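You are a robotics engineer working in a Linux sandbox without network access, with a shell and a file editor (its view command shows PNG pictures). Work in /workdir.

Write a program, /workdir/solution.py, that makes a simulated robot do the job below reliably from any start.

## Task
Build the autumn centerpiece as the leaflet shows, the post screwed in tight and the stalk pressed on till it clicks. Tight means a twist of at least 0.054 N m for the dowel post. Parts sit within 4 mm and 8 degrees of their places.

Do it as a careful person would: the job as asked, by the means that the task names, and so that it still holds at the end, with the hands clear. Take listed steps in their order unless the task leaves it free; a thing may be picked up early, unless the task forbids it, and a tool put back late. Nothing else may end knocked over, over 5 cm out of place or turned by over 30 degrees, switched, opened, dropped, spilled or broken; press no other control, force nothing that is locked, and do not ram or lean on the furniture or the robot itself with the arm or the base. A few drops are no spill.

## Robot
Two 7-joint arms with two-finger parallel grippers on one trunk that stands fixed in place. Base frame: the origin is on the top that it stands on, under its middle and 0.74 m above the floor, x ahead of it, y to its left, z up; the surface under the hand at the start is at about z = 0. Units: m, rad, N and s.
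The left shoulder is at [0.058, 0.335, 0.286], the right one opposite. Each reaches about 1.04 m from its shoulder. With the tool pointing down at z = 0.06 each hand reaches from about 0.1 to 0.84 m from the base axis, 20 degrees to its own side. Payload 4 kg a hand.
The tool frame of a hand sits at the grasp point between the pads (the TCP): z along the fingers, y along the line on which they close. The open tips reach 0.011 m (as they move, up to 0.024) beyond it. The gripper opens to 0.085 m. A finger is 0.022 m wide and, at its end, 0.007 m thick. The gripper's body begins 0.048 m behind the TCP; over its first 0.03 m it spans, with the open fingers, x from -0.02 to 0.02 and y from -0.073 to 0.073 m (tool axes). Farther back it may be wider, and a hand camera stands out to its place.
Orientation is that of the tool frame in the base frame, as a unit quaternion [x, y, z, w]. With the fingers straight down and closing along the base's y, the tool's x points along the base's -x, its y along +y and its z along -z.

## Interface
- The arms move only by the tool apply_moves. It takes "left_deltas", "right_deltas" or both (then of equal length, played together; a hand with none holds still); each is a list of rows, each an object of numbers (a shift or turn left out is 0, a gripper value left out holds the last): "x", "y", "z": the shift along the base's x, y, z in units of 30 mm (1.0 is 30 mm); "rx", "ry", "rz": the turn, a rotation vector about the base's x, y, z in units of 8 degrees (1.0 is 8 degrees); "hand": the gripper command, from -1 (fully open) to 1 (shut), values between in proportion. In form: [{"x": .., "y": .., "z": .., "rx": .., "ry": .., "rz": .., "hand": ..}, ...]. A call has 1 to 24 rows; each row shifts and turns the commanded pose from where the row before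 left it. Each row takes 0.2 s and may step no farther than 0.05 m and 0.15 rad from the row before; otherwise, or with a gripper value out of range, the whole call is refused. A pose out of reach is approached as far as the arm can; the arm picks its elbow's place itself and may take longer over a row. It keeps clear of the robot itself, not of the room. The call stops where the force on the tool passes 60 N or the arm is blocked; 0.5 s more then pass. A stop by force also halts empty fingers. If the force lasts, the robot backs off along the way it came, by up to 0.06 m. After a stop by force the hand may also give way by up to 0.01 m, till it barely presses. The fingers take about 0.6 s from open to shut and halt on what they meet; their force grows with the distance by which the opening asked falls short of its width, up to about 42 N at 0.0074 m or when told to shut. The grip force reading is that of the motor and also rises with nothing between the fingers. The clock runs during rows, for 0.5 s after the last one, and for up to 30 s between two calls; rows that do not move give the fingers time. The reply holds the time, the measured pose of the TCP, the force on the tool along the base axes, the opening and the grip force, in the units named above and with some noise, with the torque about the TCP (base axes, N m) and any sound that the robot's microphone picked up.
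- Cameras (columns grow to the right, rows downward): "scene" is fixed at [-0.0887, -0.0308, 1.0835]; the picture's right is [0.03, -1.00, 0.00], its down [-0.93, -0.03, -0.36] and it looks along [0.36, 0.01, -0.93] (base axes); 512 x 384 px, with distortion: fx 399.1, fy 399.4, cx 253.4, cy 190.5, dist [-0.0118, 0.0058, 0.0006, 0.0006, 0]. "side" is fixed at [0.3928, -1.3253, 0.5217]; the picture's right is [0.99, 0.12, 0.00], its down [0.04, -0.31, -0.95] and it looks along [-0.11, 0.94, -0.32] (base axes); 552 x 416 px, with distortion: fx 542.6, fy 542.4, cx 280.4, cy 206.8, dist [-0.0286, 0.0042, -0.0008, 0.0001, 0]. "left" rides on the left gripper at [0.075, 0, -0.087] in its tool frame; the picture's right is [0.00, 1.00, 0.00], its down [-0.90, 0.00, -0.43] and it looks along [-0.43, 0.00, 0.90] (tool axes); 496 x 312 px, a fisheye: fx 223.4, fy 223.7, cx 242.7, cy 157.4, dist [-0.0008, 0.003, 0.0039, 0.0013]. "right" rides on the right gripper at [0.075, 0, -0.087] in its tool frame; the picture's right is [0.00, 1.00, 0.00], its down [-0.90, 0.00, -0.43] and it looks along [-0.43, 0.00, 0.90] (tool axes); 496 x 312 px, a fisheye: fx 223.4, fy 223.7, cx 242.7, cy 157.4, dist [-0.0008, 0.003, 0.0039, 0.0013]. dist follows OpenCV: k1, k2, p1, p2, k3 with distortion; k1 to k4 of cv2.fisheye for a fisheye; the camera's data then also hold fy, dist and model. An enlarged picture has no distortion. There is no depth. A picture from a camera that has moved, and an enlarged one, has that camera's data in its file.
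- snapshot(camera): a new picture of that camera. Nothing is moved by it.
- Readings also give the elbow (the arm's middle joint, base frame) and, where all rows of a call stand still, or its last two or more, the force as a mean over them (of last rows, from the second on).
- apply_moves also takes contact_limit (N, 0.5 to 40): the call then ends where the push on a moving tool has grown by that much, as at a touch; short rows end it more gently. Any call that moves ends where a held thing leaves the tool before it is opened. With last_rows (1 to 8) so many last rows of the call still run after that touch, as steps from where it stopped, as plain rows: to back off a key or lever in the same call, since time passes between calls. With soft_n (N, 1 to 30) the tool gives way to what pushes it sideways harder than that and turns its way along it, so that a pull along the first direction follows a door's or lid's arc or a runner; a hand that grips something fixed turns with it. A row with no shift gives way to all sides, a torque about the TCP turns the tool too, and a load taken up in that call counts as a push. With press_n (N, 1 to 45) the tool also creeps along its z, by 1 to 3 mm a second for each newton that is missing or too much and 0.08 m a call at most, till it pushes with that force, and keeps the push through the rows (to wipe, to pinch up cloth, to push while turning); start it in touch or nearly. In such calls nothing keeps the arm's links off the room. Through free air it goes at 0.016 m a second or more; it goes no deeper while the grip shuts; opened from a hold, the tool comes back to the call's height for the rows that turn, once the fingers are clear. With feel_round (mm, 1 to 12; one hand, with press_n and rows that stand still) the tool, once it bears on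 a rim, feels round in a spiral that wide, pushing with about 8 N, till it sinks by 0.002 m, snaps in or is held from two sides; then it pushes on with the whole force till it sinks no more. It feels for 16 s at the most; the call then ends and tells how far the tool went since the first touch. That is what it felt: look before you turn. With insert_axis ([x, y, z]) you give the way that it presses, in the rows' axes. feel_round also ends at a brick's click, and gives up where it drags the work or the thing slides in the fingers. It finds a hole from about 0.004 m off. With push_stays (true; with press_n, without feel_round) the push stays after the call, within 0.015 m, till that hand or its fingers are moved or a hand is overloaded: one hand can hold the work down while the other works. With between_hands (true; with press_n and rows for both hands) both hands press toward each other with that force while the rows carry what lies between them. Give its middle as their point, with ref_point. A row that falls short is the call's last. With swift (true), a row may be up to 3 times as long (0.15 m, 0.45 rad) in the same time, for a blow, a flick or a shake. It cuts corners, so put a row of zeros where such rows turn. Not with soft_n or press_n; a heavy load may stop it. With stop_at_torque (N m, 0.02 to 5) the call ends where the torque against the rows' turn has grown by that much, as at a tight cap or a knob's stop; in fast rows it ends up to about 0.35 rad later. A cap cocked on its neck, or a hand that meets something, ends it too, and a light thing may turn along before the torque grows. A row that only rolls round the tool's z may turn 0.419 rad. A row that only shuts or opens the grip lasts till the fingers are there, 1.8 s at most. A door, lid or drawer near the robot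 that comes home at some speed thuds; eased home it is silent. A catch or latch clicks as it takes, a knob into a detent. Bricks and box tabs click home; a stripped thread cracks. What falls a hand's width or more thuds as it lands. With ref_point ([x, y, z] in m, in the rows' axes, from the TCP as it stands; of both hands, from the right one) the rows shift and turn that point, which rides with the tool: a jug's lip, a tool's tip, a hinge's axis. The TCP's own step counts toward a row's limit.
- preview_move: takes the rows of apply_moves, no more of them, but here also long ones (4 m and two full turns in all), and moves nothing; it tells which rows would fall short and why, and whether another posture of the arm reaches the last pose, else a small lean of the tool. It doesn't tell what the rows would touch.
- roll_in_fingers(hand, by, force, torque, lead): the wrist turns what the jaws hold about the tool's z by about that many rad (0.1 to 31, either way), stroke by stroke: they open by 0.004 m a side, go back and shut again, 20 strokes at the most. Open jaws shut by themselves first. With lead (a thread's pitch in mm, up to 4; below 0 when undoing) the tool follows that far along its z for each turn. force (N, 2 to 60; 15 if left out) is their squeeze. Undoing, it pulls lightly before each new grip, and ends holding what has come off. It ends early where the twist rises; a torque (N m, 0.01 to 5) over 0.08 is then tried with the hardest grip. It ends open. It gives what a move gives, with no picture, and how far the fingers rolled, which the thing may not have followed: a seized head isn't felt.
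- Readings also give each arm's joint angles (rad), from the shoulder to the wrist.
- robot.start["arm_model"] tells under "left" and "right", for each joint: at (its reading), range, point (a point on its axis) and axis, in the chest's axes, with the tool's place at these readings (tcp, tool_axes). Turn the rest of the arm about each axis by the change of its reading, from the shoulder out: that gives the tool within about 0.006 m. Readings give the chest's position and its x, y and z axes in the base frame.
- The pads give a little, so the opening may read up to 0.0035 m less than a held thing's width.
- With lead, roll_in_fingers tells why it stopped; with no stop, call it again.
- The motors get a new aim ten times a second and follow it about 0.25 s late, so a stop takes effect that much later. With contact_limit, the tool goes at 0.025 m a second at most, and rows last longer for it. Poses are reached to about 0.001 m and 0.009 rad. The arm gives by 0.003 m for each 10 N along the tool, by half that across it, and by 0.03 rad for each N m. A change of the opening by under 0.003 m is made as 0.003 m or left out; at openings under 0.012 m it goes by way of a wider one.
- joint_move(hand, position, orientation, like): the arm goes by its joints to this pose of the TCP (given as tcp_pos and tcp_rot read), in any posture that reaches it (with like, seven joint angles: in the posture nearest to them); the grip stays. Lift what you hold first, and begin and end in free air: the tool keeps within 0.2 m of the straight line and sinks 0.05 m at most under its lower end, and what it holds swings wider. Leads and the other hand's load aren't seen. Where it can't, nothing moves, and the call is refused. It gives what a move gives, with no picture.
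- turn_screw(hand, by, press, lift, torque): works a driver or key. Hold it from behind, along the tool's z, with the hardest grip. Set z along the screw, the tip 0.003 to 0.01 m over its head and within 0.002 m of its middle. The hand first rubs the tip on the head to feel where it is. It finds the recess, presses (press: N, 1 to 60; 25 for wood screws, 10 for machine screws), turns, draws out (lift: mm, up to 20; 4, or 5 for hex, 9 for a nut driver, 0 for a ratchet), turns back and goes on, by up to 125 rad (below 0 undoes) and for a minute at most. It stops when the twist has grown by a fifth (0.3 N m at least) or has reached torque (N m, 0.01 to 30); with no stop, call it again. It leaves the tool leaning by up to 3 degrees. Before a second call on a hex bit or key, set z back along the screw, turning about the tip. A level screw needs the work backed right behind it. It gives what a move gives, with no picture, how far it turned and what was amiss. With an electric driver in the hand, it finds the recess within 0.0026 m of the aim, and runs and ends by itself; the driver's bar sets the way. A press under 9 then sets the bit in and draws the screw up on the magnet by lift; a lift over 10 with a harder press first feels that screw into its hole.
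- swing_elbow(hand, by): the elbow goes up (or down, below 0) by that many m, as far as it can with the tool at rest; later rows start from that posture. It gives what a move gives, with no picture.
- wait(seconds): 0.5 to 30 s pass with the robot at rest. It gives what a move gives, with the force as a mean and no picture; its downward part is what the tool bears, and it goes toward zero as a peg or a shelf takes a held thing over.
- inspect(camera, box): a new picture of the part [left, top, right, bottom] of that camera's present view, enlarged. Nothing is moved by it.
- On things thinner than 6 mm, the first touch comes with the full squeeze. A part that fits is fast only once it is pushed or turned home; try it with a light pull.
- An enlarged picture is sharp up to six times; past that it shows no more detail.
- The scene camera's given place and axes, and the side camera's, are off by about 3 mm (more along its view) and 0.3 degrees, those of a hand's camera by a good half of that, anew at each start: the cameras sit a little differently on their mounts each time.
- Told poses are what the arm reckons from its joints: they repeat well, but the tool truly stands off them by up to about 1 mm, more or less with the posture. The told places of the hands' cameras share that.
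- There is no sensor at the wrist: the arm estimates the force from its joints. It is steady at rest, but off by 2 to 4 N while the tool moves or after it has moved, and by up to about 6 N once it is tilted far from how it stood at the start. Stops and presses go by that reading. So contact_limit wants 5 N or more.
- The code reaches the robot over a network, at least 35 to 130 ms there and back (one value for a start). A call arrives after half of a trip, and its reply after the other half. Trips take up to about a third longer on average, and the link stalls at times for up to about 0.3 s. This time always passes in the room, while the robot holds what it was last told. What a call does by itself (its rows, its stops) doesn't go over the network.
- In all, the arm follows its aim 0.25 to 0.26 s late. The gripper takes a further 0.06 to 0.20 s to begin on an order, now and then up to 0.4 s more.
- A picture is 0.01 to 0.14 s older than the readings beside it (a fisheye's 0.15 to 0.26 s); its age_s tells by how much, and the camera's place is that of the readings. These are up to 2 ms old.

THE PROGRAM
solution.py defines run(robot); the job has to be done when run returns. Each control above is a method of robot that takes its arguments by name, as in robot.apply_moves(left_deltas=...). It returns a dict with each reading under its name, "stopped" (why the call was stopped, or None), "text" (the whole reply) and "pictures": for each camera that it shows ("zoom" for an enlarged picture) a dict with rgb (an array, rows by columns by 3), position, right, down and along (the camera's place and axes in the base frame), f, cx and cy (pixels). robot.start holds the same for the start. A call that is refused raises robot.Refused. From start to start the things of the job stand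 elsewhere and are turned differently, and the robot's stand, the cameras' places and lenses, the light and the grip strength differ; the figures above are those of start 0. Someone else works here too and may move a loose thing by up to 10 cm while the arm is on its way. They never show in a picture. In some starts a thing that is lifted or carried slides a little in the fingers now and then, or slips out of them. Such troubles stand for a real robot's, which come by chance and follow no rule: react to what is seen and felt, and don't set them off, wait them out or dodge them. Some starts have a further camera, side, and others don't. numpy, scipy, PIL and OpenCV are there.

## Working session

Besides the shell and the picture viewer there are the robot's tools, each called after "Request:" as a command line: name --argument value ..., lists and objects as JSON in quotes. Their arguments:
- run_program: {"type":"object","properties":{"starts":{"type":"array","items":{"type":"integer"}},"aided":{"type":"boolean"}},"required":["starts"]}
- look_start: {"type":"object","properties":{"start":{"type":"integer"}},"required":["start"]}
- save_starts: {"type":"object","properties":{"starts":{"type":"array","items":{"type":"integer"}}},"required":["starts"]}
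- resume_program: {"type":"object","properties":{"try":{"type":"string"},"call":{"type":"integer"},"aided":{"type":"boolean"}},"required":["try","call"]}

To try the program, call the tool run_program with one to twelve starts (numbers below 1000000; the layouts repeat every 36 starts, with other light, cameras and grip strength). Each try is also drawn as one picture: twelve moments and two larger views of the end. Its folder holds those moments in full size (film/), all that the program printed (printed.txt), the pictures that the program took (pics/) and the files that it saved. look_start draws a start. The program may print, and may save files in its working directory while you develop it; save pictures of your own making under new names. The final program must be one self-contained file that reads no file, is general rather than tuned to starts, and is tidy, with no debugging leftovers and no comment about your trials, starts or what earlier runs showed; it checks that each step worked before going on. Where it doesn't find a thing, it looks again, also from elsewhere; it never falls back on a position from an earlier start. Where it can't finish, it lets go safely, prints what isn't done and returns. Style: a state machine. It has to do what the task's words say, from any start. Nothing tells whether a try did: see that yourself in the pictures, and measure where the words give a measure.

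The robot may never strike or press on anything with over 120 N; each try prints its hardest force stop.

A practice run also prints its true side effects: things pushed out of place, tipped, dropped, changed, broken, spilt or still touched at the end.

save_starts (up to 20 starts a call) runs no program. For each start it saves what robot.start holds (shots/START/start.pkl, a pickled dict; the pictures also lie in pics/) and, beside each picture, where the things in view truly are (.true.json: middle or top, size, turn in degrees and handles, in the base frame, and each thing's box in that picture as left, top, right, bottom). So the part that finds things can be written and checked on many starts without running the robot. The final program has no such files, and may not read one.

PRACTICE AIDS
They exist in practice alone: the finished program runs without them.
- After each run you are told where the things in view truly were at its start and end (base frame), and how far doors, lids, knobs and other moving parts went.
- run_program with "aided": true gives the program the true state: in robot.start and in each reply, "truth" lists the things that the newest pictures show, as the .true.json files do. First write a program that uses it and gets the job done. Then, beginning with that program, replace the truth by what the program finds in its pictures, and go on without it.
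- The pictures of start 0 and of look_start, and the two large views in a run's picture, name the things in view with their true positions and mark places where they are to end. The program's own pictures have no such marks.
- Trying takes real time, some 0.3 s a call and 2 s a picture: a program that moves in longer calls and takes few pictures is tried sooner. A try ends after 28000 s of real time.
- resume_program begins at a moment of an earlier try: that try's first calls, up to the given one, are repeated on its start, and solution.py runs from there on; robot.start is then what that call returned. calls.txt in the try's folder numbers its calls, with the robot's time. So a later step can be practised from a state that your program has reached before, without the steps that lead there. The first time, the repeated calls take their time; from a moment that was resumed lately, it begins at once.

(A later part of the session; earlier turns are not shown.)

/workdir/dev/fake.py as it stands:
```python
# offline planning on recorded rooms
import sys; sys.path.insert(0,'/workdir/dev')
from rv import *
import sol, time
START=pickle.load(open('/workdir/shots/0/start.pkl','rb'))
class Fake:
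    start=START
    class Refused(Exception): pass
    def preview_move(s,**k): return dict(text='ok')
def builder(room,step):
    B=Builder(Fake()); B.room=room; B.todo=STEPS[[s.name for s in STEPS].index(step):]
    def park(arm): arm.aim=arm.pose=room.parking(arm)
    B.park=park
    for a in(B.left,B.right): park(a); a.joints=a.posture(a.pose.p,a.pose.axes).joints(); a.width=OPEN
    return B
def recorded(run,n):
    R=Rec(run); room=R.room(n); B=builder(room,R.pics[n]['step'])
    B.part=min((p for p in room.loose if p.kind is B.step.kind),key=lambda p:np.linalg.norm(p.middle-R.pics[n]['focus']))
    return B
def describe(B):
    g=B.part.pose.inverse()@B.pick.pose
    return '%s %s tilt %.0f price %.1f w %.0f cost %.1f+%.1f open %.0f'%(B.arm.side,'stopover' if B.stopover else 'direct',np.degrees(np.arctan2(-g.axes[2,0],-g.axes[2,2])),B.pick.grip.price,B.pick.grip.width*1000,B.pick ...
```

Request:
run_program --starts '[32,68,33,60,61,62,63,64]' --aided true

```text
start 32: the program ran to its end; ended at 491 s after 217 calls; force stops 0; side effects: none; picture: runs/037_start32/film.png
truly, at the start (base frame, m): centerpiece plank middle [0.252, -0.135, 0.016], turned -15.0 degrees; large wooden leaf middle [0.295, 0.141, 0.021], turned -90.0 degrees; orange wooden pumpkin middle [0.177, 0.086, 0.03], turned 177.0 degrees; small wooden leaf middle [0.297, -0.371, 0.021], turned -90.0 degrees; lilac wooden pumpkin middle [0.208, -0.367, 0.027], turned 178.0 degrees; cream wooden pumpkin middle [0.269, 0.278, 0.023], turned 111.0 degrees; candle holder middle [0.004, 0.103, 0.016], turned 144.0 degrees; dinner candle middle [0.395, 0.252, 0.063], turned -90.0 degrees; pegged pine cone middle [0.341, 0.256, 0.044], turned 166.0 degrees; candle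 holder middle [0.471, -0.399, 0.017], turned -90.0 degrees; dinner candle middle [0.395, -0.48, 0.063], turned -90.0 degrees; pegged pine cone middle [0.36, -0.549, 0.035], turned 111.0 degrees; red silk dahlia middle [0.186, 0.404, 0.014], turned -9.0 degrees; yellow silk dahlia middle [0.202, -0.43, 0.04], turned -90.0 degrees; pink silk dahlia middle [0.069, -0.442, 0.031], turned -148.0 degrees; dowel post middle [0.395, 0.18, 0.078], turned -90.0 degrees
truly, at the end (base frame, m): centerpiece plank middle [0.207, -0.173, 0.016], turned -14.0 degrees; large wooden leaf middle [0.295, 0.141, 0.021], turned -90.0 degrees; orange wooden pumpkin middle [0.177, 0.086, 0.03], turned 177.0 degrees; small wooden leaf middle [0.297, -0.371, 0.021], turned -90.0 degrees; lilac wooden pumpkin middle [0.208, -0.367, 0.027], turned 178.0 degrees; cream wooden pumpkin middle [0.269, 0.278, 0.023], turned 111.0 degrees; candle holder middle [0.004, 0.103, 0.016], turned 144.0 degrees; dinner candle middle [0.395, 0.252, 0.063], turned -90.0 degrees; pegged pine cone middle [0.341, 0.256, 0.044], turned 166.0 degrees; candle holder middle [0.471, -0.399, 0.017], turned -90.0 degrees; dinner candle middle [0.395, -0.48, 0.063], turned -90.0 degrees; pegged pine cone middle [0.36, -0.549, 0.035], turned 111.0 degrees; red silk dahlia middle [0.14, -0.198, 0.046], turned 61.0 degrees; yellow silk dahlia middle [0.202, -0.43, 0.04], turned -90.0 degrees; pink silk dahlia middle [0.069, -0.442, 0.031], turned -148.0 degrees; dowel post middle [0.395, 0.18, 0.078], turned -90.0 degrees

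start 68: the program ran to its end; ended at 328 s after 159 calls; force stops 0; side effects: none; picture: runs/037_start68/film.png
truly, at the start (base frame, m): centerpiece plank middle [0.252, -0.135, 0.016], turned -15.0 degrees; large wooden leaf middle [0.295, 0.141, 0.021], turned -90.0 degrees; orange wooden pumpkin middle [0.177, 0.086, 0.03], turned 177.0 degrees; small wooden leaf middle [0.297, -0.371, 0.021], turned -90.0 degrees; lilac wooden pumpkin middle [0.208, -0.367, 0.027], turned 178.0 degrees; cream wooden pumpkin middle [0.269, 0.278, 0.023], turned 111.0 degrees; candle holder middle [0.004, 0.103, 0.016], turned 144.0 degrees; dinner candle middle [0.395, 0.252, 0.063], turned -90.0 degrees; pegged pine cone middle [0.341, 0.256, 0.044], turned 166.0 degrees; candle holder middle [0.471, -0.399, 0.017], turned -90.0 degrees; dinner candle middle [0.395, -0.48, 0.063], turned -90.0 degrees; pegged pine cone middle [0.36, -0.549, 0.035], turned 111.0 degrees; red silk dahlia middle [0.186, 0.404, 0.014], turned -9.0 degrees; yellow silk dahlia middle [0.202, -0.43, 0.04], turned -90.0 degrees; pink silk dahlia middle [0.069, -0.442, 0.031], turned -148.0 degrees; dowel post middle [0.395, 0.18, 0.078], turned -90.0 degrees
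truly, at the end (base frame, m): centerpiece plank middle [0.176, -0.196, 0.016], turned -15.0 degrees; large wooden leaf middle [0.295, 0.141, 0.021], turned -90.0 degrees; orange wooden pumpkin middle [0.177, 0.086, 0.03], turned 177.0 degrees; small wooden leaf middle [0.297, -0.371, 0.021], turned -90.0 degrees; lilac wooden pumpkin middle [0.208, -0.367, 0.027], turned 178.0 degrees; cream wooden pumpkin middle [0.269, 0.278, 0.023], turned 111.0 degrees; candle holder middle [0.004, 0.103, 0.016], turned 144.0 degrees; dinner candle middle [0.395, 0.252, 0.063], turned -90.0 degrees; pegged pine cone middle [0.341, 0.256, 0.044], turned 166.0 degrees; candle holder middle [0.471, -0.399, 0.017], turned -90.0 degrees; dinner candle middle [0.395, -0.48, 0.063], turned -90.0 degrees; pegged pine cone middle [0.36, -0.549, 0.035], turned 111.0 degrees; red silk dahlia middle [0.108, -0.219, 0.046], turned -67.0 degrees; yellow silk dahlia middle [0.202, -0.43, 0.04], turned -90.0 degrees; pink silk dahlia middle [0.069, -0.442, 0.031], turned -148.0 degrees; dowel post middle [0.395, 0.18, 0.078], turned -90.0 degrees

start 33: the program ran to its end; ended at 382 s after 152 calls; force stops 0; side effects: none; picture: runs/037_start33/film.png
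truly, at the start (base frame, m): centerpiece plank middle [0.271, 0.027, 0.016], turned -91.0 degrees; large wooden leaf middle [0.345, 0.291, 0.021], turned -90.0 degrees; orange wooden pumpkin middle [0.105, 0.217, 0.021], turned -35.0 degrees; small wooden leaf middle [0.347, -0.221, 0.021], turned -90.0 degrees; lilac wooden pumpkin middle [0.072, -0.16, 0.018], turned 161.0 degrees; cream wooden pumpkin middle [0.457, 0.198, 0.018], turned -1.0 degrees; candle holder middle [0.166, 0.318, 0.016], turned 89.0 degrees; dinner candle middle [0.445, 0.402, 0.063], turned -90.0 degrees; pegged pine cone middle [0.284, 0.338, 0.044], turned -177.0 degrees; candle holder middle [0.369, -0.362, 0.025], turned -39.0 degrees; dinner candle middle [0.445, -0.33, 0.063], turned -90.0 degrees; pegged pine cone middle [0.48, -0.229, 0.044], turned 98.0 degrees; red silk dahlia middle [0.257, 0.436, 0.04], turned -1.0 degrees; yellow silk dahlia middle [0.155, -0.32, 0.031], turned 158.0 degrees; pink silk dahlia middle [0.193, -0.459, 0.031], turned -165.0 degrees; dowel post middle [0.445, 0.33, 0.078], turned -90.0 degrees
truly, at the end (base frame, m): centerpiece plank middle [0.27, 0.028, 0.016], turned -90.0 degrees; large wooden leaf middle [0.345, 0.291, 0.021], turned -90.0 degrees; orange wooden pumpkin middle [0.105, 0.217, 0.021], turned -35.0 degrees; small wooden leaf middle [0.347, -0.221, 0.021], turned -90.0 degrees; lilac wooden pumpkin middle [0.072, -0.16, 0.018], turned 161.0 degrees; cream wooden pumpkin middle [0.457, 0.198, 0.018], turned -1.0 degrees; candle holder middle [0.166, 0.318, 0.016], turned 89.0 degrees; dinner candle middle [0.445, 0.402, 0.063], turned -90.0 degrees; pegged pine cone middle [0.284, 0.338, 0.044], turned -178.0 degrees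; candle holder middle [0.369, -0.362, 0.025], turned -39.0 degrees; dinner candle middle [0.445, -0.33, 0.063], turned -90.0 degrees; pegged pine cone middle [0.48, -0.229, 0.044], turned 98.0 degrees; red silk dahlia middle [0.257, 0.436, 0.04], turned -1.0 degrees; yellow silk dahlia middle [0.155, -0.32, 0.031], turned 158.0 degrees; pink silk dahlia middle [0.193, -0.459, 0.031], turned -165.0 degrees; dowel post middle [0.285, 0.028, 0.09], turned -110.0 degrees

start 60: the program ran to its end; ended at 337 s after 126 calls; force stops 0; side effects: none; picture: runs/037_start60/film.png
truly, at the start (base frame, m): centerpiece plank middle [0.249, 0.015, 0.016], turned -90.0 degrees; large wooden leaf middle [0.345, 0.291, 0.021], turned -90.0 degrees; orange wooden pumpkin middle [0.26, 0.296, 0.03], turned 74.0 degrees; small wooden leaf middle [0.347, -0.221, 0.021], turned -90.0 degrees; lilac wooden pumpkin middle [0.124, -0.227, 0.018], turned 160.0 degrees; cream wooden pumpkin middle [0.425, 0.167, 0.014], turned 25.0 degrees; candle holder middle [0.12, 0.241, 0.016], turned -112.0 degrees; dinner candle middle [0.445, 0.402, 0.063], turned -90.0 degrees; pegged pine cone middle [0.391, 0.386, 0.044], turned -64.0 degrees; candle holder middle [0.322, -0.372, 0.025], turned 106.0 degrees; dinner candle middle [0.445, -0.33, 0.063], turned -90.0 degrees; pegged pine cone middle [0.44, -0.235, 0.044], turned -90.0 degrees; red silk dahlia middle [0.255, 0.402, 0.04], turned -90.0 degrees; yellow silk dahlia middle [0.169, -0.322, 0.031], turned 13.0 degrees; pink silk dahlia middle [0.249, -0.397, 0.031], turned -49.0 degrees; dowel post middle [0.445, 0.33, 0.078], turned -90.0 degrees
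truly, at the end (base frame, m): centerpiece plank middle [0.249, 0.015, 0.016], turned -90.0 degrees; large wooden leaf middle [0.345, 0.291, 0.021], turned -90.0 degrees; orange wooden pumpkin middle [0.26, 0.296, 0.03], turned 74.0 degrees; small wooden leaf middle [0.347, -0.221, 0.021], turned -90.0 degrees; lilac wooden pumpkin middle [0.124, -0.227, 0.018], turned 160.0 degrees; cream wooden pumpkin middle [0.425, 0.167, 0.014], turned 25.0 degrees; candle holder middle [0.12, 0.241, 0.016], turned -112.0 degrees; dinner candle middle [0.445, 0.402, 0.063], turned -90.0 degrees; pegged pine cone middle [0.391, 0.386, 0.044], turned -64.0 degrees; candle holder middle [0.322, -0.372, 0.025], turned 106.0 degrees; dinner candle middle [0.445, -0.33, 0.063], turned -90.0 degrees; pegged pine cone middle [0.44, -0.235, 0.044], turned -90.0 degrees; red silk dahlia middle [0.255, 0.402, 0.04], turned -90.0 degrees; yellow silk dahlia middle [0.169, -0.322, 0.031], turned 13.0 degrees; pink silk dahlia middle [0.249, -0.397, 0.031], turned -49.0 degrees; dowel post middle [0.264, 0.015, 0.09], turned -166.0 degrees

start 61: the program ran to its end; ended at 347 s after 138 calls; force stops 0; side effects: none; picture: runs/037_start61/film.png
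truly, at the start (base frame, m): centerpiece plank middle [0.25, 0.005, 0.016], turned 151.0 degrees; large wooden leaf middle [0.345, 0.291, 0.021], turned -90.0 degrees; orange wooden pumpkin middle [0.248, 0.245, 0.03], turned 105.0 degrees; small wooden leaf middle [0.347, -0.221, 0.021], turned -90.0 degrees; lilac wooden pumpkin middle [0.09, -0.205, 0.018], turned 4.0 degrees; cream wooden pumpkin middle [0.421, 0.25, 0.023], turned 8.0 degrees; candle holder middle [0.14, 0.264, 0.016], turned 39.0 degrees; dinner candle middle [0.445, 0.402, 0.063], turned -90.0 degrees; pegged pine cone middle [0.347, 0.402, 0.044], turned -90.0 degrees; candle holder middle [0.524, -0.331, 0.017], turned -88.0 degrees; dinner candle middle [0.445, -0.33, 0.063], turned -90.0 degrees; pegged pine cone middle [0.486, -0.272, 0.044], turned 92.0 degrees; red silk dahlia middle [0.255, 0.402, 0.04], turned -90.0 degrees; yellow silk dahlia middle [0.246, -0.299, 0.04], turned 8.0 degrees; pink silk dahlia middle [0.226, -0.379, 0.04], turned -1.0 degrees; dowel post middle [0.445, 0.33, 0.078], turned -90.0 degrees
truly, at the end (base frame, m): centerpiece plank middle [0.246, 0.004, 0.016], turned 151.0 degrees; large wooden leaf middle [0.345, 0.291, 0.021], turned -90.0 degrees; orange wooden pumpkin middle [0.248, 0.245, 0.03], turned 105.0 degrees; small wooden leaf middle [0.347, -0.221, 0.021], turned -90.0 degrees; lilac wooden pumpkin middle [0.09, -0.205, 0.018], turned 4.0 degrees; cream wooden pumpkin middle [0.421, 0.25, 0.023], turned 8.0 degrees; candle holder middle [0.14, 0.264, 0.016], turned 39.0 degrees; dinner candle middle [0.445, 0.402, 0.063], turned -90.0 degrees; pegged pine cone middle [0.347, 0.402, 0.044], turned -90.0 degrees; candle holder middle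 [0.524, -0.331, 0.017], turned -88.0 degrees; dinner candle middle [0.445, -0.33, 0.063], turned -90.0 degrees; pegged pine cone middle [0.486, -0.272, 0.044], turned 92.0 degrees; red silk dahlia middle [0.255, 0.402, 0.04], turned -90.0 degrees; yellow silk dahlia middle [0.246, -0.299, 0.04], turned 8.0 degrees; pink silk dahlia middle [0.226, -0.379, 0.04], turned -1.0 degrees; dowel post middle [0.238, -0.009, 0.09], turned -139.0 degrees

start 62: the program ran to its end; ended at 357 s after 139 calls; force stops 0; side effects: none; picture: runs/037_start62/film.png
truly, at the start (base frame, m): centerpiece plank middle [0.292, 0.215, 0.016], turned 34.0 degrees; large wooden leaf middle [0.345, 0.491, 0.021], turned -90.0 degrees; orange wooden pumpkin middle [0.094, 0.423, 0.021], turned -90.0 degrees; small wooden leaf middle [0.347, -0.021, 0.021], turned -90.0 degrees; lilac wooden pumpkin middle [0.257, -0.018, 0.027], turned -88.0 degrees; cream wooden pumpkin middle [0.44, 0.46, 0.023], turned -90.0 degrees; candle holder middle [0.247, 0.378, 0.017], turned -4.0 degrees; dinner candle middle [0.445, 0.602, 0.063], turned -90.0 degrees; pegged pine cone middle [0.319, 0.622, 0.044], turned -98.0 degrees; candle holder middle [0.471, -0.225, 0.017], turned 2.0 degrees; dinner candle middle [0.445, -0.13, 0.063], turned -90.0 degrees; pegged pine cone middle [0.402, 0.014, 0.044], turned -89.0 degrees; red silk dahlia middle [0.255, 0.602, 0.04], turned -90.0 degrees; yellow silk dahlia middle [0.067, -0.109, 0.031], turned 133.0 degrees; pink silk dahlia middle [0.218, -0.098, 0.04], turned -140.0 degrees; dowel post middle [0.445, 0.53, 0.078], turned -90.0 degrees
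truly, at the end (base frame, m): centerpiece plank middle [0.292, 0.215, 0.016], turned 34.0 degrees; large wooden leaf middle [0.345, 0.491, 0.021], turned -90.0 degrees; orange wooden pumpkin middle [0.094, 0.423, 0.021], turned -90.0 degrees; small wooden leaf middle [0.347, -0.021, 0.021], turned -90.0 degrees; lilac wooden pumpkin middle [0.257, -0.018, 0.027], turned -88.0 degrees; cream wooden pumpkin middle [0.44, 0.46, 0.023], turned -90.0 degrees; candle holder middle [0.247, 0.378, 0.017], turned -4.0 degrees; dinner candle middle [0.445, 0.602, 0.063], turned -90.0 degrees; pegged pine cone middle [0.319, 0.622, 0.044], turned -98.0 degrees; candle holder middle [0.471, -0.225, 0.017], turned 2.0 degrees; dinner candle middle [0.445, -0.13, 0.063], turned -90.0 degrees; pegged pine cone middle [0.402, 0.014, 0.044], turned -89.0 degrees; red silk dahlia middle [0.255, 0.602, 0.04], turned -90.0 degrees; yellow silk dahlia middle [0.067, -0.109, 0.031], turned 133.0 degrees; pink silk dahlia middle [0.218, -0.098, 0.04], turned -140.0 degrees; dowel post middle [0.284, 0.227, 0.09], turned -177.0 degrees

start 63: the program ran to its end; ended at 498 s after 162 calls; force stops 0; side effects: none; picture: runs/037_start63/film.png
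truly, at the start (base frame, m): centerpiece plank middle [0.288, 0.015, 0.016], turned 46.0 degrees; large wooden leaf middle [0.345, 0.291, 0.021], turned -90.0 degrees; orange wooden pumpkin middle [0.162, 0.299, 0.021], turned -174.0 degrees; small wooden leaf middle [0.347, -0.221, 0.021], turned -90.0 degrees; lilac wooden pumpkin middle [0.226, -0.234, 0.027], turned -112.0 degrees; cream wooden pumpkin middle [0.415, 0.277, 0.023], turned 139.0 degrees; candle holder middle [0.201, 0.219, 0.016], turned 92.0 degrees; dinner candle middle [0.445, 0.402, 0.063], turned -90.0 degrees; pegged pine cone middle [0.348, 0.433, 0.044], turned 54.0 degrees; candle holder middle [0.464, -0.426, 0.017], turned 175.0 degrees; dinner candle middle [0.445, -0.33, 0.063], turned -90.0 degrees; pegged pine cone middle [0.411, -0.248, 0.044], turned -52.0 degrees; red silk dahlia middle [0.258, 0.424, 0.04], turned -93.0 degrees; yellow silk dahlia middle [0.148, -0.287, 0.031], turned 73.0 degrees; pink silk dahlia middle [0.151, -0.371, 0.031], turned 0.0 degrees; dowel post middle [0.445, 0.33, 0.078], turned -90.0 degrees
truly, at the end (base frame, m): centerpiece plank middle [0.288, 0.015, 0.016], turned 46.0 degrees; large wooden leaf middle [0.345, 0.291, 0.021], turned -90.0 degrees; orange wooden pumpkin middle [0.162, 0.299, 0.021], turned -174.0 degrees; small wooden leaf middle [0.347, -0.221, 0.021], turned -90.0 degrees; lilac wooden pumpkin middle [0.226, -0.234, 0.027], turned -112.0 degrees; cream wooden pumpkin middle [0.415, 0.277, 0.023], turned 139.0 degrees; candle holder middle [0.201, 0.219, 0.016], turned 92.0 degrees; dinner candle middle [0.445, 0.402, 0.063], turned -90.0 degrees; pegged pine cone middle [0.348, 0.433, 0.044], turned 54.0 degrees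; candle holder middle [0.464, -0.426, 0.017], turned 175.0 degrees; dinner candle middle [0.445, -0.33, 0.063], turned -90.0 degrees; pegged pine cone middle [0.411, -0.248, 0.044], turned -52.0 degrees; red silk dahlia middle [0.258, 0.424, 0.04], turned -93.0 degrees; yellow silk dahlia middle [0.148, -0.287, 0.031], turned 73.0 degrees; pink silk dahlia middle [0.151, -0.371, 0.031], turned 0.0 degrees; dowel post middle [0.498, 0.139, 0.005], turned -6.0 degrees

start 64: the program ran to its end; ended at 508 s after 225 calls; force stops 0; side effects: none; picture: runs/037_start64/film.png
truly, at the start (base frame, m): centerpiece plank middle [0.305, -0.151, 0.016], turned -167.0 degrees; large wooden leaf middle [0.345, 0.191, 0.021], turned -90.0 degrees; orange wooden pumpkin middle [0.225, 0.158, 0.03], turned 162.0 degrees; small wooden leaf middle [0.347, -0.321, 0.021], turned -90.0 degrees; lilac wooden pumpkin middle [0.16, -0.35, 0.018], turned 44.0 degrees; cream wooden pumpkin middle [0.543, 0.25, 0.014], turned -159.0 degrees; candle holder middle [0.252, 0.23, 0.025], turned -90.0 degrees; dinner candle middle [0.445, 0.302, 0.063], turned -90.0 degrees; pegged pine cone middle [0.376, 0.295, 0.044], turned 75.0 degrees; candle holder middle [0.445, -0.526, 0.017], turned -178.0 degrees; dinner candle middle [0.445, -0.43, 0.063], turned -90.0 degrees; pegged pine cone middle [0.455, -0.371, 0.044], turned 67.0 degrees; red silk dahlia middle [0.255, 0.302, 0.04], turned -90.0 degrees; yellow silk dahlia middle [0.252, -0.38, 0.04], turned -90.0 degrees; pink silk dahlia middle [0.205, -0.476, 0.031], turned -33.0 degrees; dowel post middle [0.445, 0.23, 0.078], turned -90.0 degrees
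truly, at the end (base frame, m): centerpiece plank middle [0.305, -0.151, 0.016], turned -167.0 degrees; large wooden leaf middle [0.345, 0.191, 0.021], turned -90.0 degrees; orange wooden pumpkin middle [0.225, 0.158, 0.03], turned 162.0 degrees; small wooden leaf middle [0.347, -0.321, 0.021], turned -90.0 degrees; lilac wooden pumpkin middle [0.16, -0.35, 0.018], turned 44.0 degrees; cream wooden pumpkin middle [0.543, 0.25, 0.014], turned -159.0 degrees; candle holder middle [0.252, 0.23, 0.025], turned -90.0 degrees; dinner candle middle [0.445, 0.302, 0.063], turned -90.0 degrees; pegged pine cone middle [0.376, 0.295, 0.044], turned 75.0 degrees; candle holder middle [0.445, -0.526, 0.017], turned -178.0 degrees; dinner candle middle [0.445, -0.43, 0.063], turned -90.0 degrees; pegged pine cone middle [0.455, -0.371, 0.044], turned 67.0 degrees; red silk dahlia middle [0.255, 0.302, 0.04], turned -90.0 degrees; yellow silk dahlia middle [0.252, -0.38, 0.04], turned -90.0 degrees; pink silk dahlia middle [0.205, -0.476, 0.031], turned -33.0 degrees; dowel post middle [0.308, -0.166, 0.09], turned -91.0 degrees
```

```bash
cd /workdir; for s in 32 68; do echo "--- $s"; tail -n +17 runs/037_start$s/log.txt | cut -c1-210; done
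```

```text
--- 32
   81     missing [] cast [-6.7 -5.9  3.2  0.0] [ 1.1 -0.8  3.7  0.0]
   81 == red dahlia at dahlia left #34 real 255
   94     locate red dahlia pics [14, 15] 1.66(1.62)+0.92 err [ 1.0 -0.7 -1.0] tilt 70/69
   94     (hook failed) plan AttributeError("'NoneType' object has no attribute 'pose'")
   94    drag #42
  138 !!! drag: the red dahlia lay where it could not be gripped
  138    recover #54
  141 == red dahlia at dahlia left #56 real 345
  163     ~~ moved red silk dahlia [186.0 404.0  14.0] -> [184.0 352.0  31.0] tilt 69 180 yaw -9.0 18.0
  166     locate red dahlia pics [17, 18] 1.20(0.70)+0.50 err [ -5.9   7.6 -13.5] tilt 78/180
  166     (hook failed) plan AttributeError("'NoneType' object has no attribute 'pose'")
  166    drag #68
  219 !!! drag: the red dahlia lay where it could not be gripped
  219    recover #81
  222 == red dahlia at dahlia left #83 real 444
  248     FAILED red dahlia pics [20] 1.44(1.44)+0.72 err [ 0.1 -3.5  1.5] tilt 180/180
  248 !!! locate: the red dahlia is not where it was
  248    recover #95
  255 == red dahlia at dahlia left #97 real 475
  262     locate red dahlia pics [23, 24] 1.67(1.64)+0.56 err [ 0.4  0.1 -1.3] tilt 179/180
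  262     (hook failed) plan AttributeError("'NoneType' object has no attribute 'pose'")
  262    drag #103
  307     apply_moves #115 stopped in row 2 (right hand): touch  F [ 0.2  1.4 -1.3] z 52.0
  308 !!! drag: the red dahlia lay where it could not be gripped
  308    recover #116
  310 == red dahlia at dahlia left #118 real 532
  330     ~~ moved red silk dahlia [184.0 352.0  31.0] -> [187.0 345.0  31.0] tilt 180 180 yaw 18.0 15.0
  334     locate red dahlia pics [26, 27] 1.54(1.43)+0.22 err [ 0.8  0.1 -0.6] tilt 180/180
  334     plan left stopover tilt -135 price 15.2 w 41 cost 22.2+7.5 open 41 drop 8 #131
  355     load d[-0.3  0.2  0.1] 0.6deg red dahlia pics [30] 1.81(1.81)+0.80 err [-0.2  0.3 -0.8] tilt 179/179
  368     load d[-0.2 -0.0  0.4] 0.4deg red dahlia pics [31] 1.80(1.80)+0.81 err [ 0.6  0.7 -0.6] tilt 70/70
  368    set_down #145
  372    leave #147
  375 == red dahlia at dahlia left #149 real 594
  383     ~~ moved red silk dahlia [332.0  -4.0  41.0] -> [331.0  -7.0  14.0] tilt 70 69 yaw 148.0 144.0
  386     locate red dahlia pics [32, 33] 1.87(1.84)+0.81 err [-0.6  1.1 -1.3] tilt 70/69
  386     plan left  tilt 30 price 0.3 w 41 cost 1.5+0.1 open 52 drop 0 #159
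  406     ~~ moved centerpiece plank [ 252.0 -135.0   16.0] -> [ 207.0 -173.0   16.0] tilt 0 0 yaw -15.0 -14.0
  413     load d[ 1.5 -1.3  0.0] 1.8deg red dahlia pics [36] 1.90(1.90)+0.79 err [-0.4 -0.4 -0.9] tilt 71/69
  429     FAILED plank pics [37, 38] -0.04(-0.09)+0.28 err [48.7 41.5 -0.1] tilt 0/0
  429 !!! carry: the plank is not where it was
  429    recover #181
  432    resurvey #183
  461     guide plank pics [43, 44] 1.27(1.22)+0.58 err [-1.1 -0.2 -1.2] tilt 0/0
  461     load d[-0.1 -0.0  0.3] 0.2deg red dahlia pics [45] 1.91(1.91)+0.85 err [ 0.1 -0.0 -1.9] tilt 30/29
  461     preview: left hand would fall short: row 3, 4, 5, 6, 7, 8, 9, 10, 11, 12, 13 (row 3: the arm would meet the other arm; short by 0.007 m and 0.035 rad; another  joints [ 1.2  0.9 -0.3  1.2  0.3  1.1  1
  471     load d[ 0.0  0.0 -0.0] 0.2deg red dahlia pics [46] 1.86(1.86)+0.69 err [ 0.5 -0.0 -1.1] tilt 0/1
  471     guide plank pics [43, 44, 46] 1.27(1.23)+0.41 err [-1.1 -0.3 -1.1] tilt 0/0
  476     insert foot z 22.6 F [0.8 0.1 0.2] w 39.3 #209
  479     lower foot z 14.1 F [-0.4 -0.2  6.7] w 39.3 #211
  482     check red dahlia pics [47] 1.43(1.43)+0.73 err [-1.7 -0.3  0.5] tilt 1/1
  491 END 0 real 710
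--- 68
   96     locate red dahlia pics [14, 15] 1.55(1.52)+0.91 err [ 0.3 -1.1 -3.1] tilt 70/69
   96     (hook failed) plan AttributeError("'NoneType' object has no attribute 'pose'")
   96    drag #45
  145 !!! drag: the red dahlia lay where it could not be gripped
  145    recover #59
  148 == red dahlia at dahlia left #61 real 355
  171     ~~ moved red silk dahlia [186.0 404.0  14.0] -> [180.0 345.0  31.0] tilt 69 180 yaw -9.0 12.0
  175     locate red dahlia pics [17, 18] 1.58(1.45)+0.27 err [ 1.0 -0.8 -2.5] tilt 179/180
  175     plan left stopover tilt -135 price 12.8 w 41 cost 17.7+10.5 open 45 drop 8 #75
  196     load d[-0.7 -0.5 -1.0] 0.6deg red dahlia pics [21] 1.81(1.81)+0.79 err [ 0.3 -0.2 -1.1] tilt 179/179
  208     load d[-0.4 -0.1  0.5] 0.7deg red dahlia pics [22] 1.73(1.73)+0.81 err [ 0.3  0.0 -0.4] tilt 70/70
  208    set_down #89
  213    leave #91
  215 == red dahlia at dahlia left #93 real 436
  224     ~~ moved red silk dahlia [324.0  11.0  65.0] -> [324.0  12.0  14.0] tilt 70 69 yaw 96.0 93.0
  226     locate red dahlia pics [23, 24] 1.84(1.80)+0.85 err [ 1.0 -2.1 -1.5] tilt 70/69
  226     plan left  tilt 40 price 0.9 w 41 cost 2.2+0.0 open 52 drop 0 #103
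  249     ~~ moved centerpiece plank [ 252.0 -135.0   16.0] -> [ 176.0 -196.0   16.0] tilt 0 0 yaw -15.0 -15.0
  255     load d[ 1.0 -1.2  0.2] 1.4deg red dahlia pics [27] 1.84(1.84)+0.82 err [ 0.6 -0.6 -1.2] tilt 70/69
  273     FAILED plank pics [28, 29] -0.08(-0.11)+0.44 err [76.2 58.3 -0.3] tilt 0/0
  273 !!! carry: the plank is not where it was
  273    recover #127
  276    resurvey #129
  302     guide plank pics [34, 35] 1.32(1.24)+0.48 err [ 0.1 -1.3 -0.4] tilt 0/0
  302     load d[-0.1  0.0  0.3] 0.1deg red dahlia pics [36] 1.73(1.73)+0.77 err [-1.0 -1.2 -0.2] tilt 0/1
  308     load d[-0.0  0.0  0.2] 0.1deg red dahlia pics [37] 1.72(1.72)+0.79 err [-1.4 -1.8 -0.6] tilt 0/1
  308     guide plank pics [34, 35, 37] 1.34(1.25)+0.47 err [ 0.1 -1.4 -0.5] tilt 0/0
  313     insert foot z 22.8 F [-1.5 -4.6  2.0] w 40.3 #151
  316     lower foot z 14.6 F [-1.6 -3.5  8.0] w 40.3 #153
  318     check red dahlia pics [38] 1.48(1.48)+0.76 err [-0.8 -1.4  0.5] tilt 0/0
  328 END 0 real 552
```

```bash
cd /workdir; for s in 63 64 33; do echo "--- $s"; tail -n +17 runs/037_start$s/log.txt | cut -c1-330 | grep -v "guide plank"; done
```

```text
--- 63
   84     missing [] cast [ 0.7 -2.1 -2.0  0.0] [ 2.2 -0.2  1.0  0.0]
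   84 == post at post #37 real 301
   95     locate post pics [16, 17] 0.80(0.62)+0.50 err [-0.1 -0.5 -0.3] tilt 0/0
   95     plan left  tilt 0 price 0.0 w 10 cost 0.0+0.0 open 26 drop 0 #47
  109     load d[ 0.0 -0.8  0.2] 0.4deg post pics [20] 0.84(0.84)+0.50 err [ 0.6  0.2 -1.4] tilt 0/0
  115     DROPPED at [413.2 181.2 189.9]
  115 !!! carry: dropped on purpose
  115    recover #60
  118 == post at post #62 real 333
  118    search #62
  121     ~~ moved dowel post [444.0 330.0 113.0] -> [496.0 144.0   5.0] tilt 0 90 yaw -90.0 -7.0
  126 == post at post #68 real 347
  137     locate post pics [23, 24] 0.76(0.72)+0.43 err [ 1.0 -0.1 -1.3] tilt 90/90
  137     plan left  tilt 8 price 0.0 w 10 cost 0.0+0.0 open 26 drop 0 #75
  137    drag #75
  195 !!! drag: the post lay where it could not be gripped
  195    recover #87
  197 == post at post #89 real 436
  222     FAILED post pics [27] -0.09(0.12)+0.19 err [-56.1 -98.1  -1.6] tilt 97/90
  222 !!! locate: the post is not where it was
  222    recover #101
  232 == post at post #103 real 468
  239     locate post pics [29, 30] 0.77(0.73)+0.44 err [ 0.6  0.0 -1.1] tilt 89/90
  239     plan left  tilt -39 price 0.0 w 10 cost 0.0+0.0 open 26 drop 0 #110
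  239    drag #110
  239 !!! drag: the post lay where it could not be gripped
  239    recover #110
  270 == post at post #112 real 519
  276     locate post pics [32, 33] 0.78(0.73)+0.44 err [ 0.5  0.2 -1.2] tilt 89/90
  276     plan left  tilt -41 price 0.0 w 10 cost 0.0+0.0 open 26 drop 0 #118
  276    drag #118
  276 !!! drag: the post lay where it could not be gripped
  276    recover #118
  308 == post at post #120 real 570
  313     locate post pics [35, 36] 0.78(0.74)+0.44 err [ 0.9  0.4 -2.1] tilt 90/90
  313     plan left  tilt -67 price 0.0 w 10 cost 0.0+0.0 open 26 drop 0 #126
  313    drag #126
  313 !!! drag: the post lay where it could not be gripped
  313    recover #126
  346 == post at post #128 real 620
  351     locate post pics [38, 39] 0.77(0.74)+0.44 err [ 0.5 -0.1 -1.0] tilt 89/90
  351     plan left  tilt -44 price 0.0 w 10 cost 0.0+0.0 open 26 drop 0 #134
  351    drag #134
  351 !!! drag: the post lay where it could not be gripped
  351    recover #134
  382 == post at post #136 real 668
  387     locate post pics [41, 42] 0.76(0.73)+0.44 err [ 0.4  0.2 -0.9] tilt 89/90
  387     plan left  tilt -33 price 0.0 w 10 cost 0.0+0.0 open 26 drop 0 #142
  387    drag #142
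  387 !!! drag: the post lay where it could not be gripped
  387    recover #142
  419 == post at post #144 real 716
  424     locate post pics [44, 45] 0.77(0.74)+0.44 err [ 0.5  0.2 -0.7] tilt 89/90
  424     plan left  tilt -36 price 0.0 w 10 cost 0.0+0.0 open 26 drop 0 #150
  424    drag #150
  424 !!! drag: the post lay where it could not be gripped
  424    recover #150
  456 == post at post #152 real 763
  461     locate post pics [47, 48] 0.76(0.73)+0.44 err [ 0.4  0.3 -0.4] tilt 89/90
  461     plan left  tilt -18 price 0.0 w 10 cost 0.0+0.0 open 26 drop 0 #158
  461    drag #158
  461 !!! drag: the post lay where it could not be gripped
  461    recover #158
  498 !!! not done: post at post
  498 END 1 real 812
--- 64
   80     missing [] cast [  3.2   0.8 -17.7   0.0] [2.8 1.1 4.3 0.0]
   80 == post at post #33 real 247
   91     locate post pics [14, 15] 0.85(0.69)+0.50 err [-0.6 -0.6 -0.6] tilt 0/0
   91     plan left  tilt 0 price 0.0 w 10 cost 0.0+0.0 open 26 drop 0 #43
  102     load d[ 0.1 -0.1  0.1] 0.1deg post pics [18] 0.78(0.78)+0.50 err [-0.4 -0.4 -1.0] tilt 0/0
  109     DROPPED at [ 303.3 -120.0  190.1]
  109 !!! carry: dropped on purpose
  109    recover #55
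  112 == post at post #57 real 284
  112    search #57
  125     ~~ moved dowel post [445.0 230.0 113.0] -> [ 267.0 -163.0   36.0] tilt 0 90 yaw -90.0 -41.0
  125 == post at post #63 real 301
  135     locate post pics [20, 21] 0.77(0.77)+0.42 err [-0.0  0.0 -0.9] tilt 90/90
  155     plan left  tilt 60 price 10.1 w 10 cost 14.0+0.0 open 26 drop 0 #75
  175     load d[-0.7  0.4  0.7] 0.8deg post pics [24] 0.74(0.74)+0.50 err [-1.0 -0.9 -0.6] tilt 89/90
  189     load d[ 0.5 -0.7  2.6] 1.5deg post pics [27] 0.74(0.74)+0.50 err [-0.7  0.1 -1.0] tilt 1/1
  194     load d[-0.3  0.1  0.6] 0.5deg post pics [28] 0.69(0.69)+0.50 err [-0.6 -0.7 -1.5] tilt 0/3
  199     apply_moves #103 stopped in row 13 (left hand): touch  F [-1.2 -0.2  3.4] z 99.4
  202     load d[-0.6 -0.6  0.7] 0.9deg post pics [29] 0.78(0.78)+0.50 err [-1.1 -0.2 -1.1] tilt 1/3
  208     apply_moves #109 stopped in row 13 (left hand): touch  F [-1.3 -0.2  3.8] z 99.4
  211     load d[0.0 0.5 0.3] 0.4deg post pics [30] 0.75(0.75)+0.50 err [-0.8 -0.3 -2.4] tilt 0/5
  216     apply_moves #115 stopped in row 12 (left hand): touch  F [-0.2 -0.6  4.2] z 99.1
  220     load d[ 0.4  0.5 -0.0] 0.5deg post pics [31] 0.79(0.79)+0.50 err [-0.7 -0.3 -2.3] tilt 1/7
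  228     load d[0.1 0.0 0.0] 0.1deg post pics [32] 0.82(0.82)+0.50 err [-1.3  0.1 -2.5] tilt 1/8
  234     apply_moves #127 stopped in row 14 (left hand): touch  F [-0.3  0.5  3.2] z 98.1
  238     load d[ 0.3 -1.7 -0.2] 1.4deg post pics [33] 0.80(0.80)+0.50 err [-1.5 -0.3 -2.8] tilt 2/11
  243     apply_moves #133 stopped in row 14 (left hand): touch  F [-0.1 -2.8  3.2] z 97.4
  246     load d[ 0.4 -0.0 -0.3] 0.3deg post pics [34] 0.80(0.80)+0.50 err [-0.9  0.3 -3.0] tilt 1/13
  252     insert foot z 25.7 F [-1.2  0.4  9.5] w 9.6 #139
  254     lower foot z 22.7 F [-5.9 -4.0 16.1] w 9.6 #140
  254    leave #140
  257 == post at post #142 real 461
  275     ~~ moved dowel post [ 307.0 -166.0  102.0] -> [ 270.0 -208.0   36.0] tilt 13 90 yaw -121.0 -44.0
  277     FAILED post pics [36] 0.22(0.24)+0.42 err [ 137.5 -128.4  -24.1] tilt 91/90
  277 !!! locate: the post is not where it was
  277    recover #153
  288 == post at post #155 real 492
  295     locate post pics [38, 39] 0.77(0.76)+0.42 err [-0.9  0.1 -0.9] tilt 91/90
  314     plan left  tilt 75 price 12.1 w 10 cost 14.4+0.1 open 26 drop 0 #166
  332     load d[ 1.1  0.9 -0.0] 0.7deg post pics [42] 0.67(0.67)+0.50 err [ 0.8  0.7 -1.3] tilt 91/90
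  349     load d[-0.6 -0.7  1.5] 1.4deg post pics [45] 0.88(0.88)+0.50 err [-1.3 -0.9  0.7] tilt 1/1
  353     load d[-1.3 -0.1  1.1] 1.2deg post pics [46] 0.80(0.80)+0.50 err [-0.6 -1.0  0.8] tilt 1/0
  358     insert foot z 24.8 F [-2.4  0.3  8.8] w 9.6 #194
  360     lower foot z 22.0 F [-2.9  2.3 17.6] w 9.6 #195
  360    leave #195
  364 == post at post #197 real 563
  382     ~~ moved dowel post [ 309.0 -165.0  114.0] -> [ 309.0 -166.0   93.0] tilt 0 0 yaw -91.0 -91.0
  384     locate post pics [47, 48] 0.89(0.72)+0.50 err [-1.1  0.4 -0.7] tilt 0/0
  384     plan right  tilt -0 price 0.0 w 10 cost 0.0+0.0 open 26 drop 0 #210
  394     apply_moves #216 stopped in row 4 (right hand): touch  F [-0.8  1.3 -0.3] z 156.9
  394     lower foot z 22.8 F [-0.8  1.3 -0.3] w 9.9 #216
  394    screw #216
  461     roll_in_fingers #217  fingers rolled: 17.977|strokes: 6 F [-1.3  1.8 -0.8] z 154.8
  482     roll_in_fingers #218 the twist at the wrist rose to the torque asked for fingers rolled: 0.559|strokes: 2 F [ 0.8  2.5 -1.0] z 155.3
  494     roll_in_fingers #219 the twist at the wrist rose to the torque asked for fingers rolled: 0.035|strokes: 2 F [0.0 1.9 0.4] z 155.1
  508 END 0 real 667
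--- 33
   97     locate post pics [16, 17] 0.77(0.59)+0.50 err [-0.9 -0.1 -0.8] tilt 0/0
   97     preview: left hand would fall short: row 22, 23, 24 (row 22: joint 1 at its end (1 is at the shoulder); short by 0.01 m and 0.017 rad; another posture of the a joints [ 2.6 -0.3  2.2  1.9  0.6  1.0  1.6] nominal [0.3 0.2 0.0 1.9 0.3 0.9 1.9]
  108     joint_move #50 None
  108     plan left  tilt 0 price 0.0 w 10 cost 0.0+0.0 open 26 drop 0 #52
  121     load d[-0.2  0.3  0.1] 0.1deg post pics [20] 0.84(0.84)+0.50 err [-1.3 -0.5 -1.0] tilt 0/0
  128     DROPPED at [345.0  79.0 189.7]
  128 !!! carry: dropped on purpose
  128    recover #65
  130 == post at post #67 real 337
  130    search #67
  134     ~~ moved dowel post [445.0 330.0 113.0] -> [467.0 -73.0   5.0] tilt 0 90 yaw -90.0 -37.0
  159 == post at post #83 real 371
  168     locate post pics [25, 26] 0.82(0.77)+0.33 err [ 0.1 -0.7 -1.4] tilt 90/90
  168     plan right  tilt 60 price 10.1 w 10 cost 13.9+0.0 open 26 drop 0 #92
  195     load d[0.7 0.0 0.1] 0.2deg post pics [29] 0.69(0.69)+0.50 err [ 0.1 -0.8 -1.1] tilt 91/90
  217     load d[-0.3  0.4  0.4] 0.4deg post pics [32] 0.82(0.82)+0.50 err [ 0.6 -0.4  1.1] tilt 0/1
  222     load d[-0.1 -0.0  0.5] 0.4deg post pics [33] 0.80(0.80)+0.50 err [ 0.3 -0.8  0.8] tilt 0/1
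  227     insert foot z 24.6 F [-2.9  1.3  3.1] w 9.7 #120
  228     lower foot z 19.7 F [-3.2 -0.8 11.7] w 9.7 #121
  228    leave #121
  232 == post at post #123 real 465
  248     ~~ moved dowel post [285.0  29.0 113.0] -> [285.0  28.0  93.0] tilt 1 0 yaw -113.0 -113.0
  251     locate post pics [34, 35] 0.90(0.72)+0.50 err [-1.3  0.9 -0.5] tilt 0/0
  251     plan left  tilt 0 price 0.0 w 10 cost 0.0+0.0 open 26 drop 0 #135
  266     lower foot z 22.3 F [-0.9  2.0  9.0] w 9.7 #144
  266    screw #144
  326     roll_in_fingers #145  fingers rolled: 15.184|strokes: 6 F [ 0.7 -0.6 -2.1] z 156.0
  360     roll_in_fingers #146 the twist at the wrist rose to the torque asked for fingers rolled: 3.386|strokes: 4 F [ 1.7 -0.4  0.3] z 155.1
  371     roll_in_fingers #147 the twist at the wrist rose to the torque asked for fingers rolled: 0.035|strokes: 2 F [ 1.2  1.2 -0.6] z 154.9
  382 END 0 real 576
```

```bash
cd /workdir; for s in 60 61 62; do tail -n +17 runs/037_start$s/log.txt | cut -c1-150 | grep -E "plan |!!!|insert|END|touch"; done; python3 dev/rv.py 037_start63 23,25,29,31 4
```

```text
   98     plan left  tilt 0 price 0.0 w 10 cost 0.0+0.0 open 26 drop 0 #46
  116 !!! carry: dropped on purpose
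  142     plan right  tilt 60 price 10.1 w 10 cost 13.5+0.0 open 26 drop 0 #74
  193     insert foot z 24.0 F [-2.1  0.2  5.6] w 9.7 #99
  195     apply_moves #100 stopped in row 5 (right hand): touch  F [-1.5  0.9  1.6] z 91.4
  206     plan right  tilt -0 price 0.0 w 10 cost 0.0+0.0 open 26 drop 0 #111
  337 END 0 real 528
   98     plan left  tilt 0 price 0.0 w 10 cost 0.0+0.0 open 26 drop 0 #47
  114 !!! carry: dropped on purpose
  129     plan left  tilt -60 price 18.8 w 10 cost 29.9+0.5 open 15 drop 0 #72
  187     insert foot z 24.0 F [-2.3  1.7  3.5] w 9.3 #100
  188 !!! lower: the post has slipped
  193 !!! locate: the left arm was stopped on its way: stopped in row 3 (left hand): the held thing left the tool; the commanded pose is now the measu
  222     plan left  tilt -0 price 0.0 w 10 cost 0.0+0.0 open 26 drop 0 #121
  347 END 0 real 542
   93     plan left  tilt -0 price 0.0 w 10 cost 0.0+0.1 open 26 drop 0 #42
  109 !!! carry: dropped on purpose
  121 !!! locate: the post is not where it was
  150     plan left  tilt 60 price 3.0 w 10 cost 7.2+0.0 open 26 drop 0 #81
  199     apply_moves #106 stopped in row 11 (left hand): touch  F [-2.6 -0.4  2.3] z 101.6
  205     apply_moves #110 stopped in row 14 (left hand): touch  F [-3.1  0.2  1.2] z 94.7
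  205     insert foot z 24.2 F [-3.1  0.2  1.2] w 9.6 #110
  206     apply_moves #111 stopped in row 4 (left hand): touch  F [-2.7  0.0  1.0] z 94.7
  226     plan right  tilt 0 price 0.0 w 10 cost 0.1+0.1 open 26 drop 0 #124
  357 END 0 real 555
```

View /workdir/m.png

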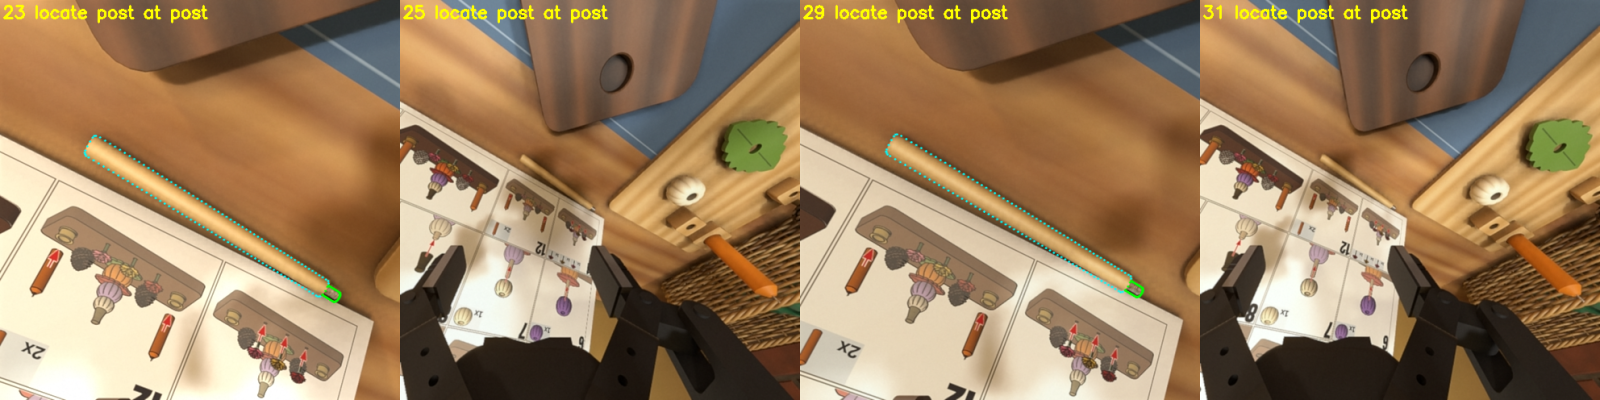

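```bash
cd /workdir; ls; wc -l src/*.py; cat /tmp/cfg.py; cat dev/t55.py
```

```text
dev
m.png
m0.png
m1.png
pics
runs
shots
solution.py
src
start0
tt.py
tt.txt
    98 src/a_geo.py
   164 src/b_kit.py
    59 src/c0_colours.py
   328 src/c_vision.py
   241 src/d1_room.py
   346 src/d2_find.py
   300 src/e_arm.py
   270 src/f_plan.py
   657 src/g_job.py
  2463 total
Spy.cap=1300
_sv=Builder.survey
def survey(s):
    r=_sv(s)
    if s.room.trays['left'].p[1]<0.2 and abs(s.room.plank.p[1]+0.13)<0.02: s.todo=[STEPS[12]]
    else: s.todo=[STEPS[0]]; Drop.kinds=(POST,)
    return r
Builder.survey=survey
Builder.doubt_neighbours=lambda s,p:None
from fake import *
B=recorded(sys.argv[1],int(sys.argv[2])); room=B.room; part=B.part
print(part.kind.name,part.middle.round(3))
for arm in (B.left,B.right):
    t=time.time(); D=sorted(drags(arm,room,part),key=lambda d:d[0].cost)
    print(arm.side,len(D),time.time()-t)
    for o,w in D[:8]:
        B.use(arm); arm.width=o.opening
        print('  cost %.1f open %.0f way %.0f'%(o.cost,o.opening*1000,np.degrees(np.arctan2(w[1],w[0]))),'tip',(o.pose.out([0,0,fingertip(o.opening)])*1000).round(),'z',o.pose.axis.round(2),'yaw %.0f'%np.degrees(yaw_of(o.pose.axes)),arm.reaches(room,o.pose))
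```

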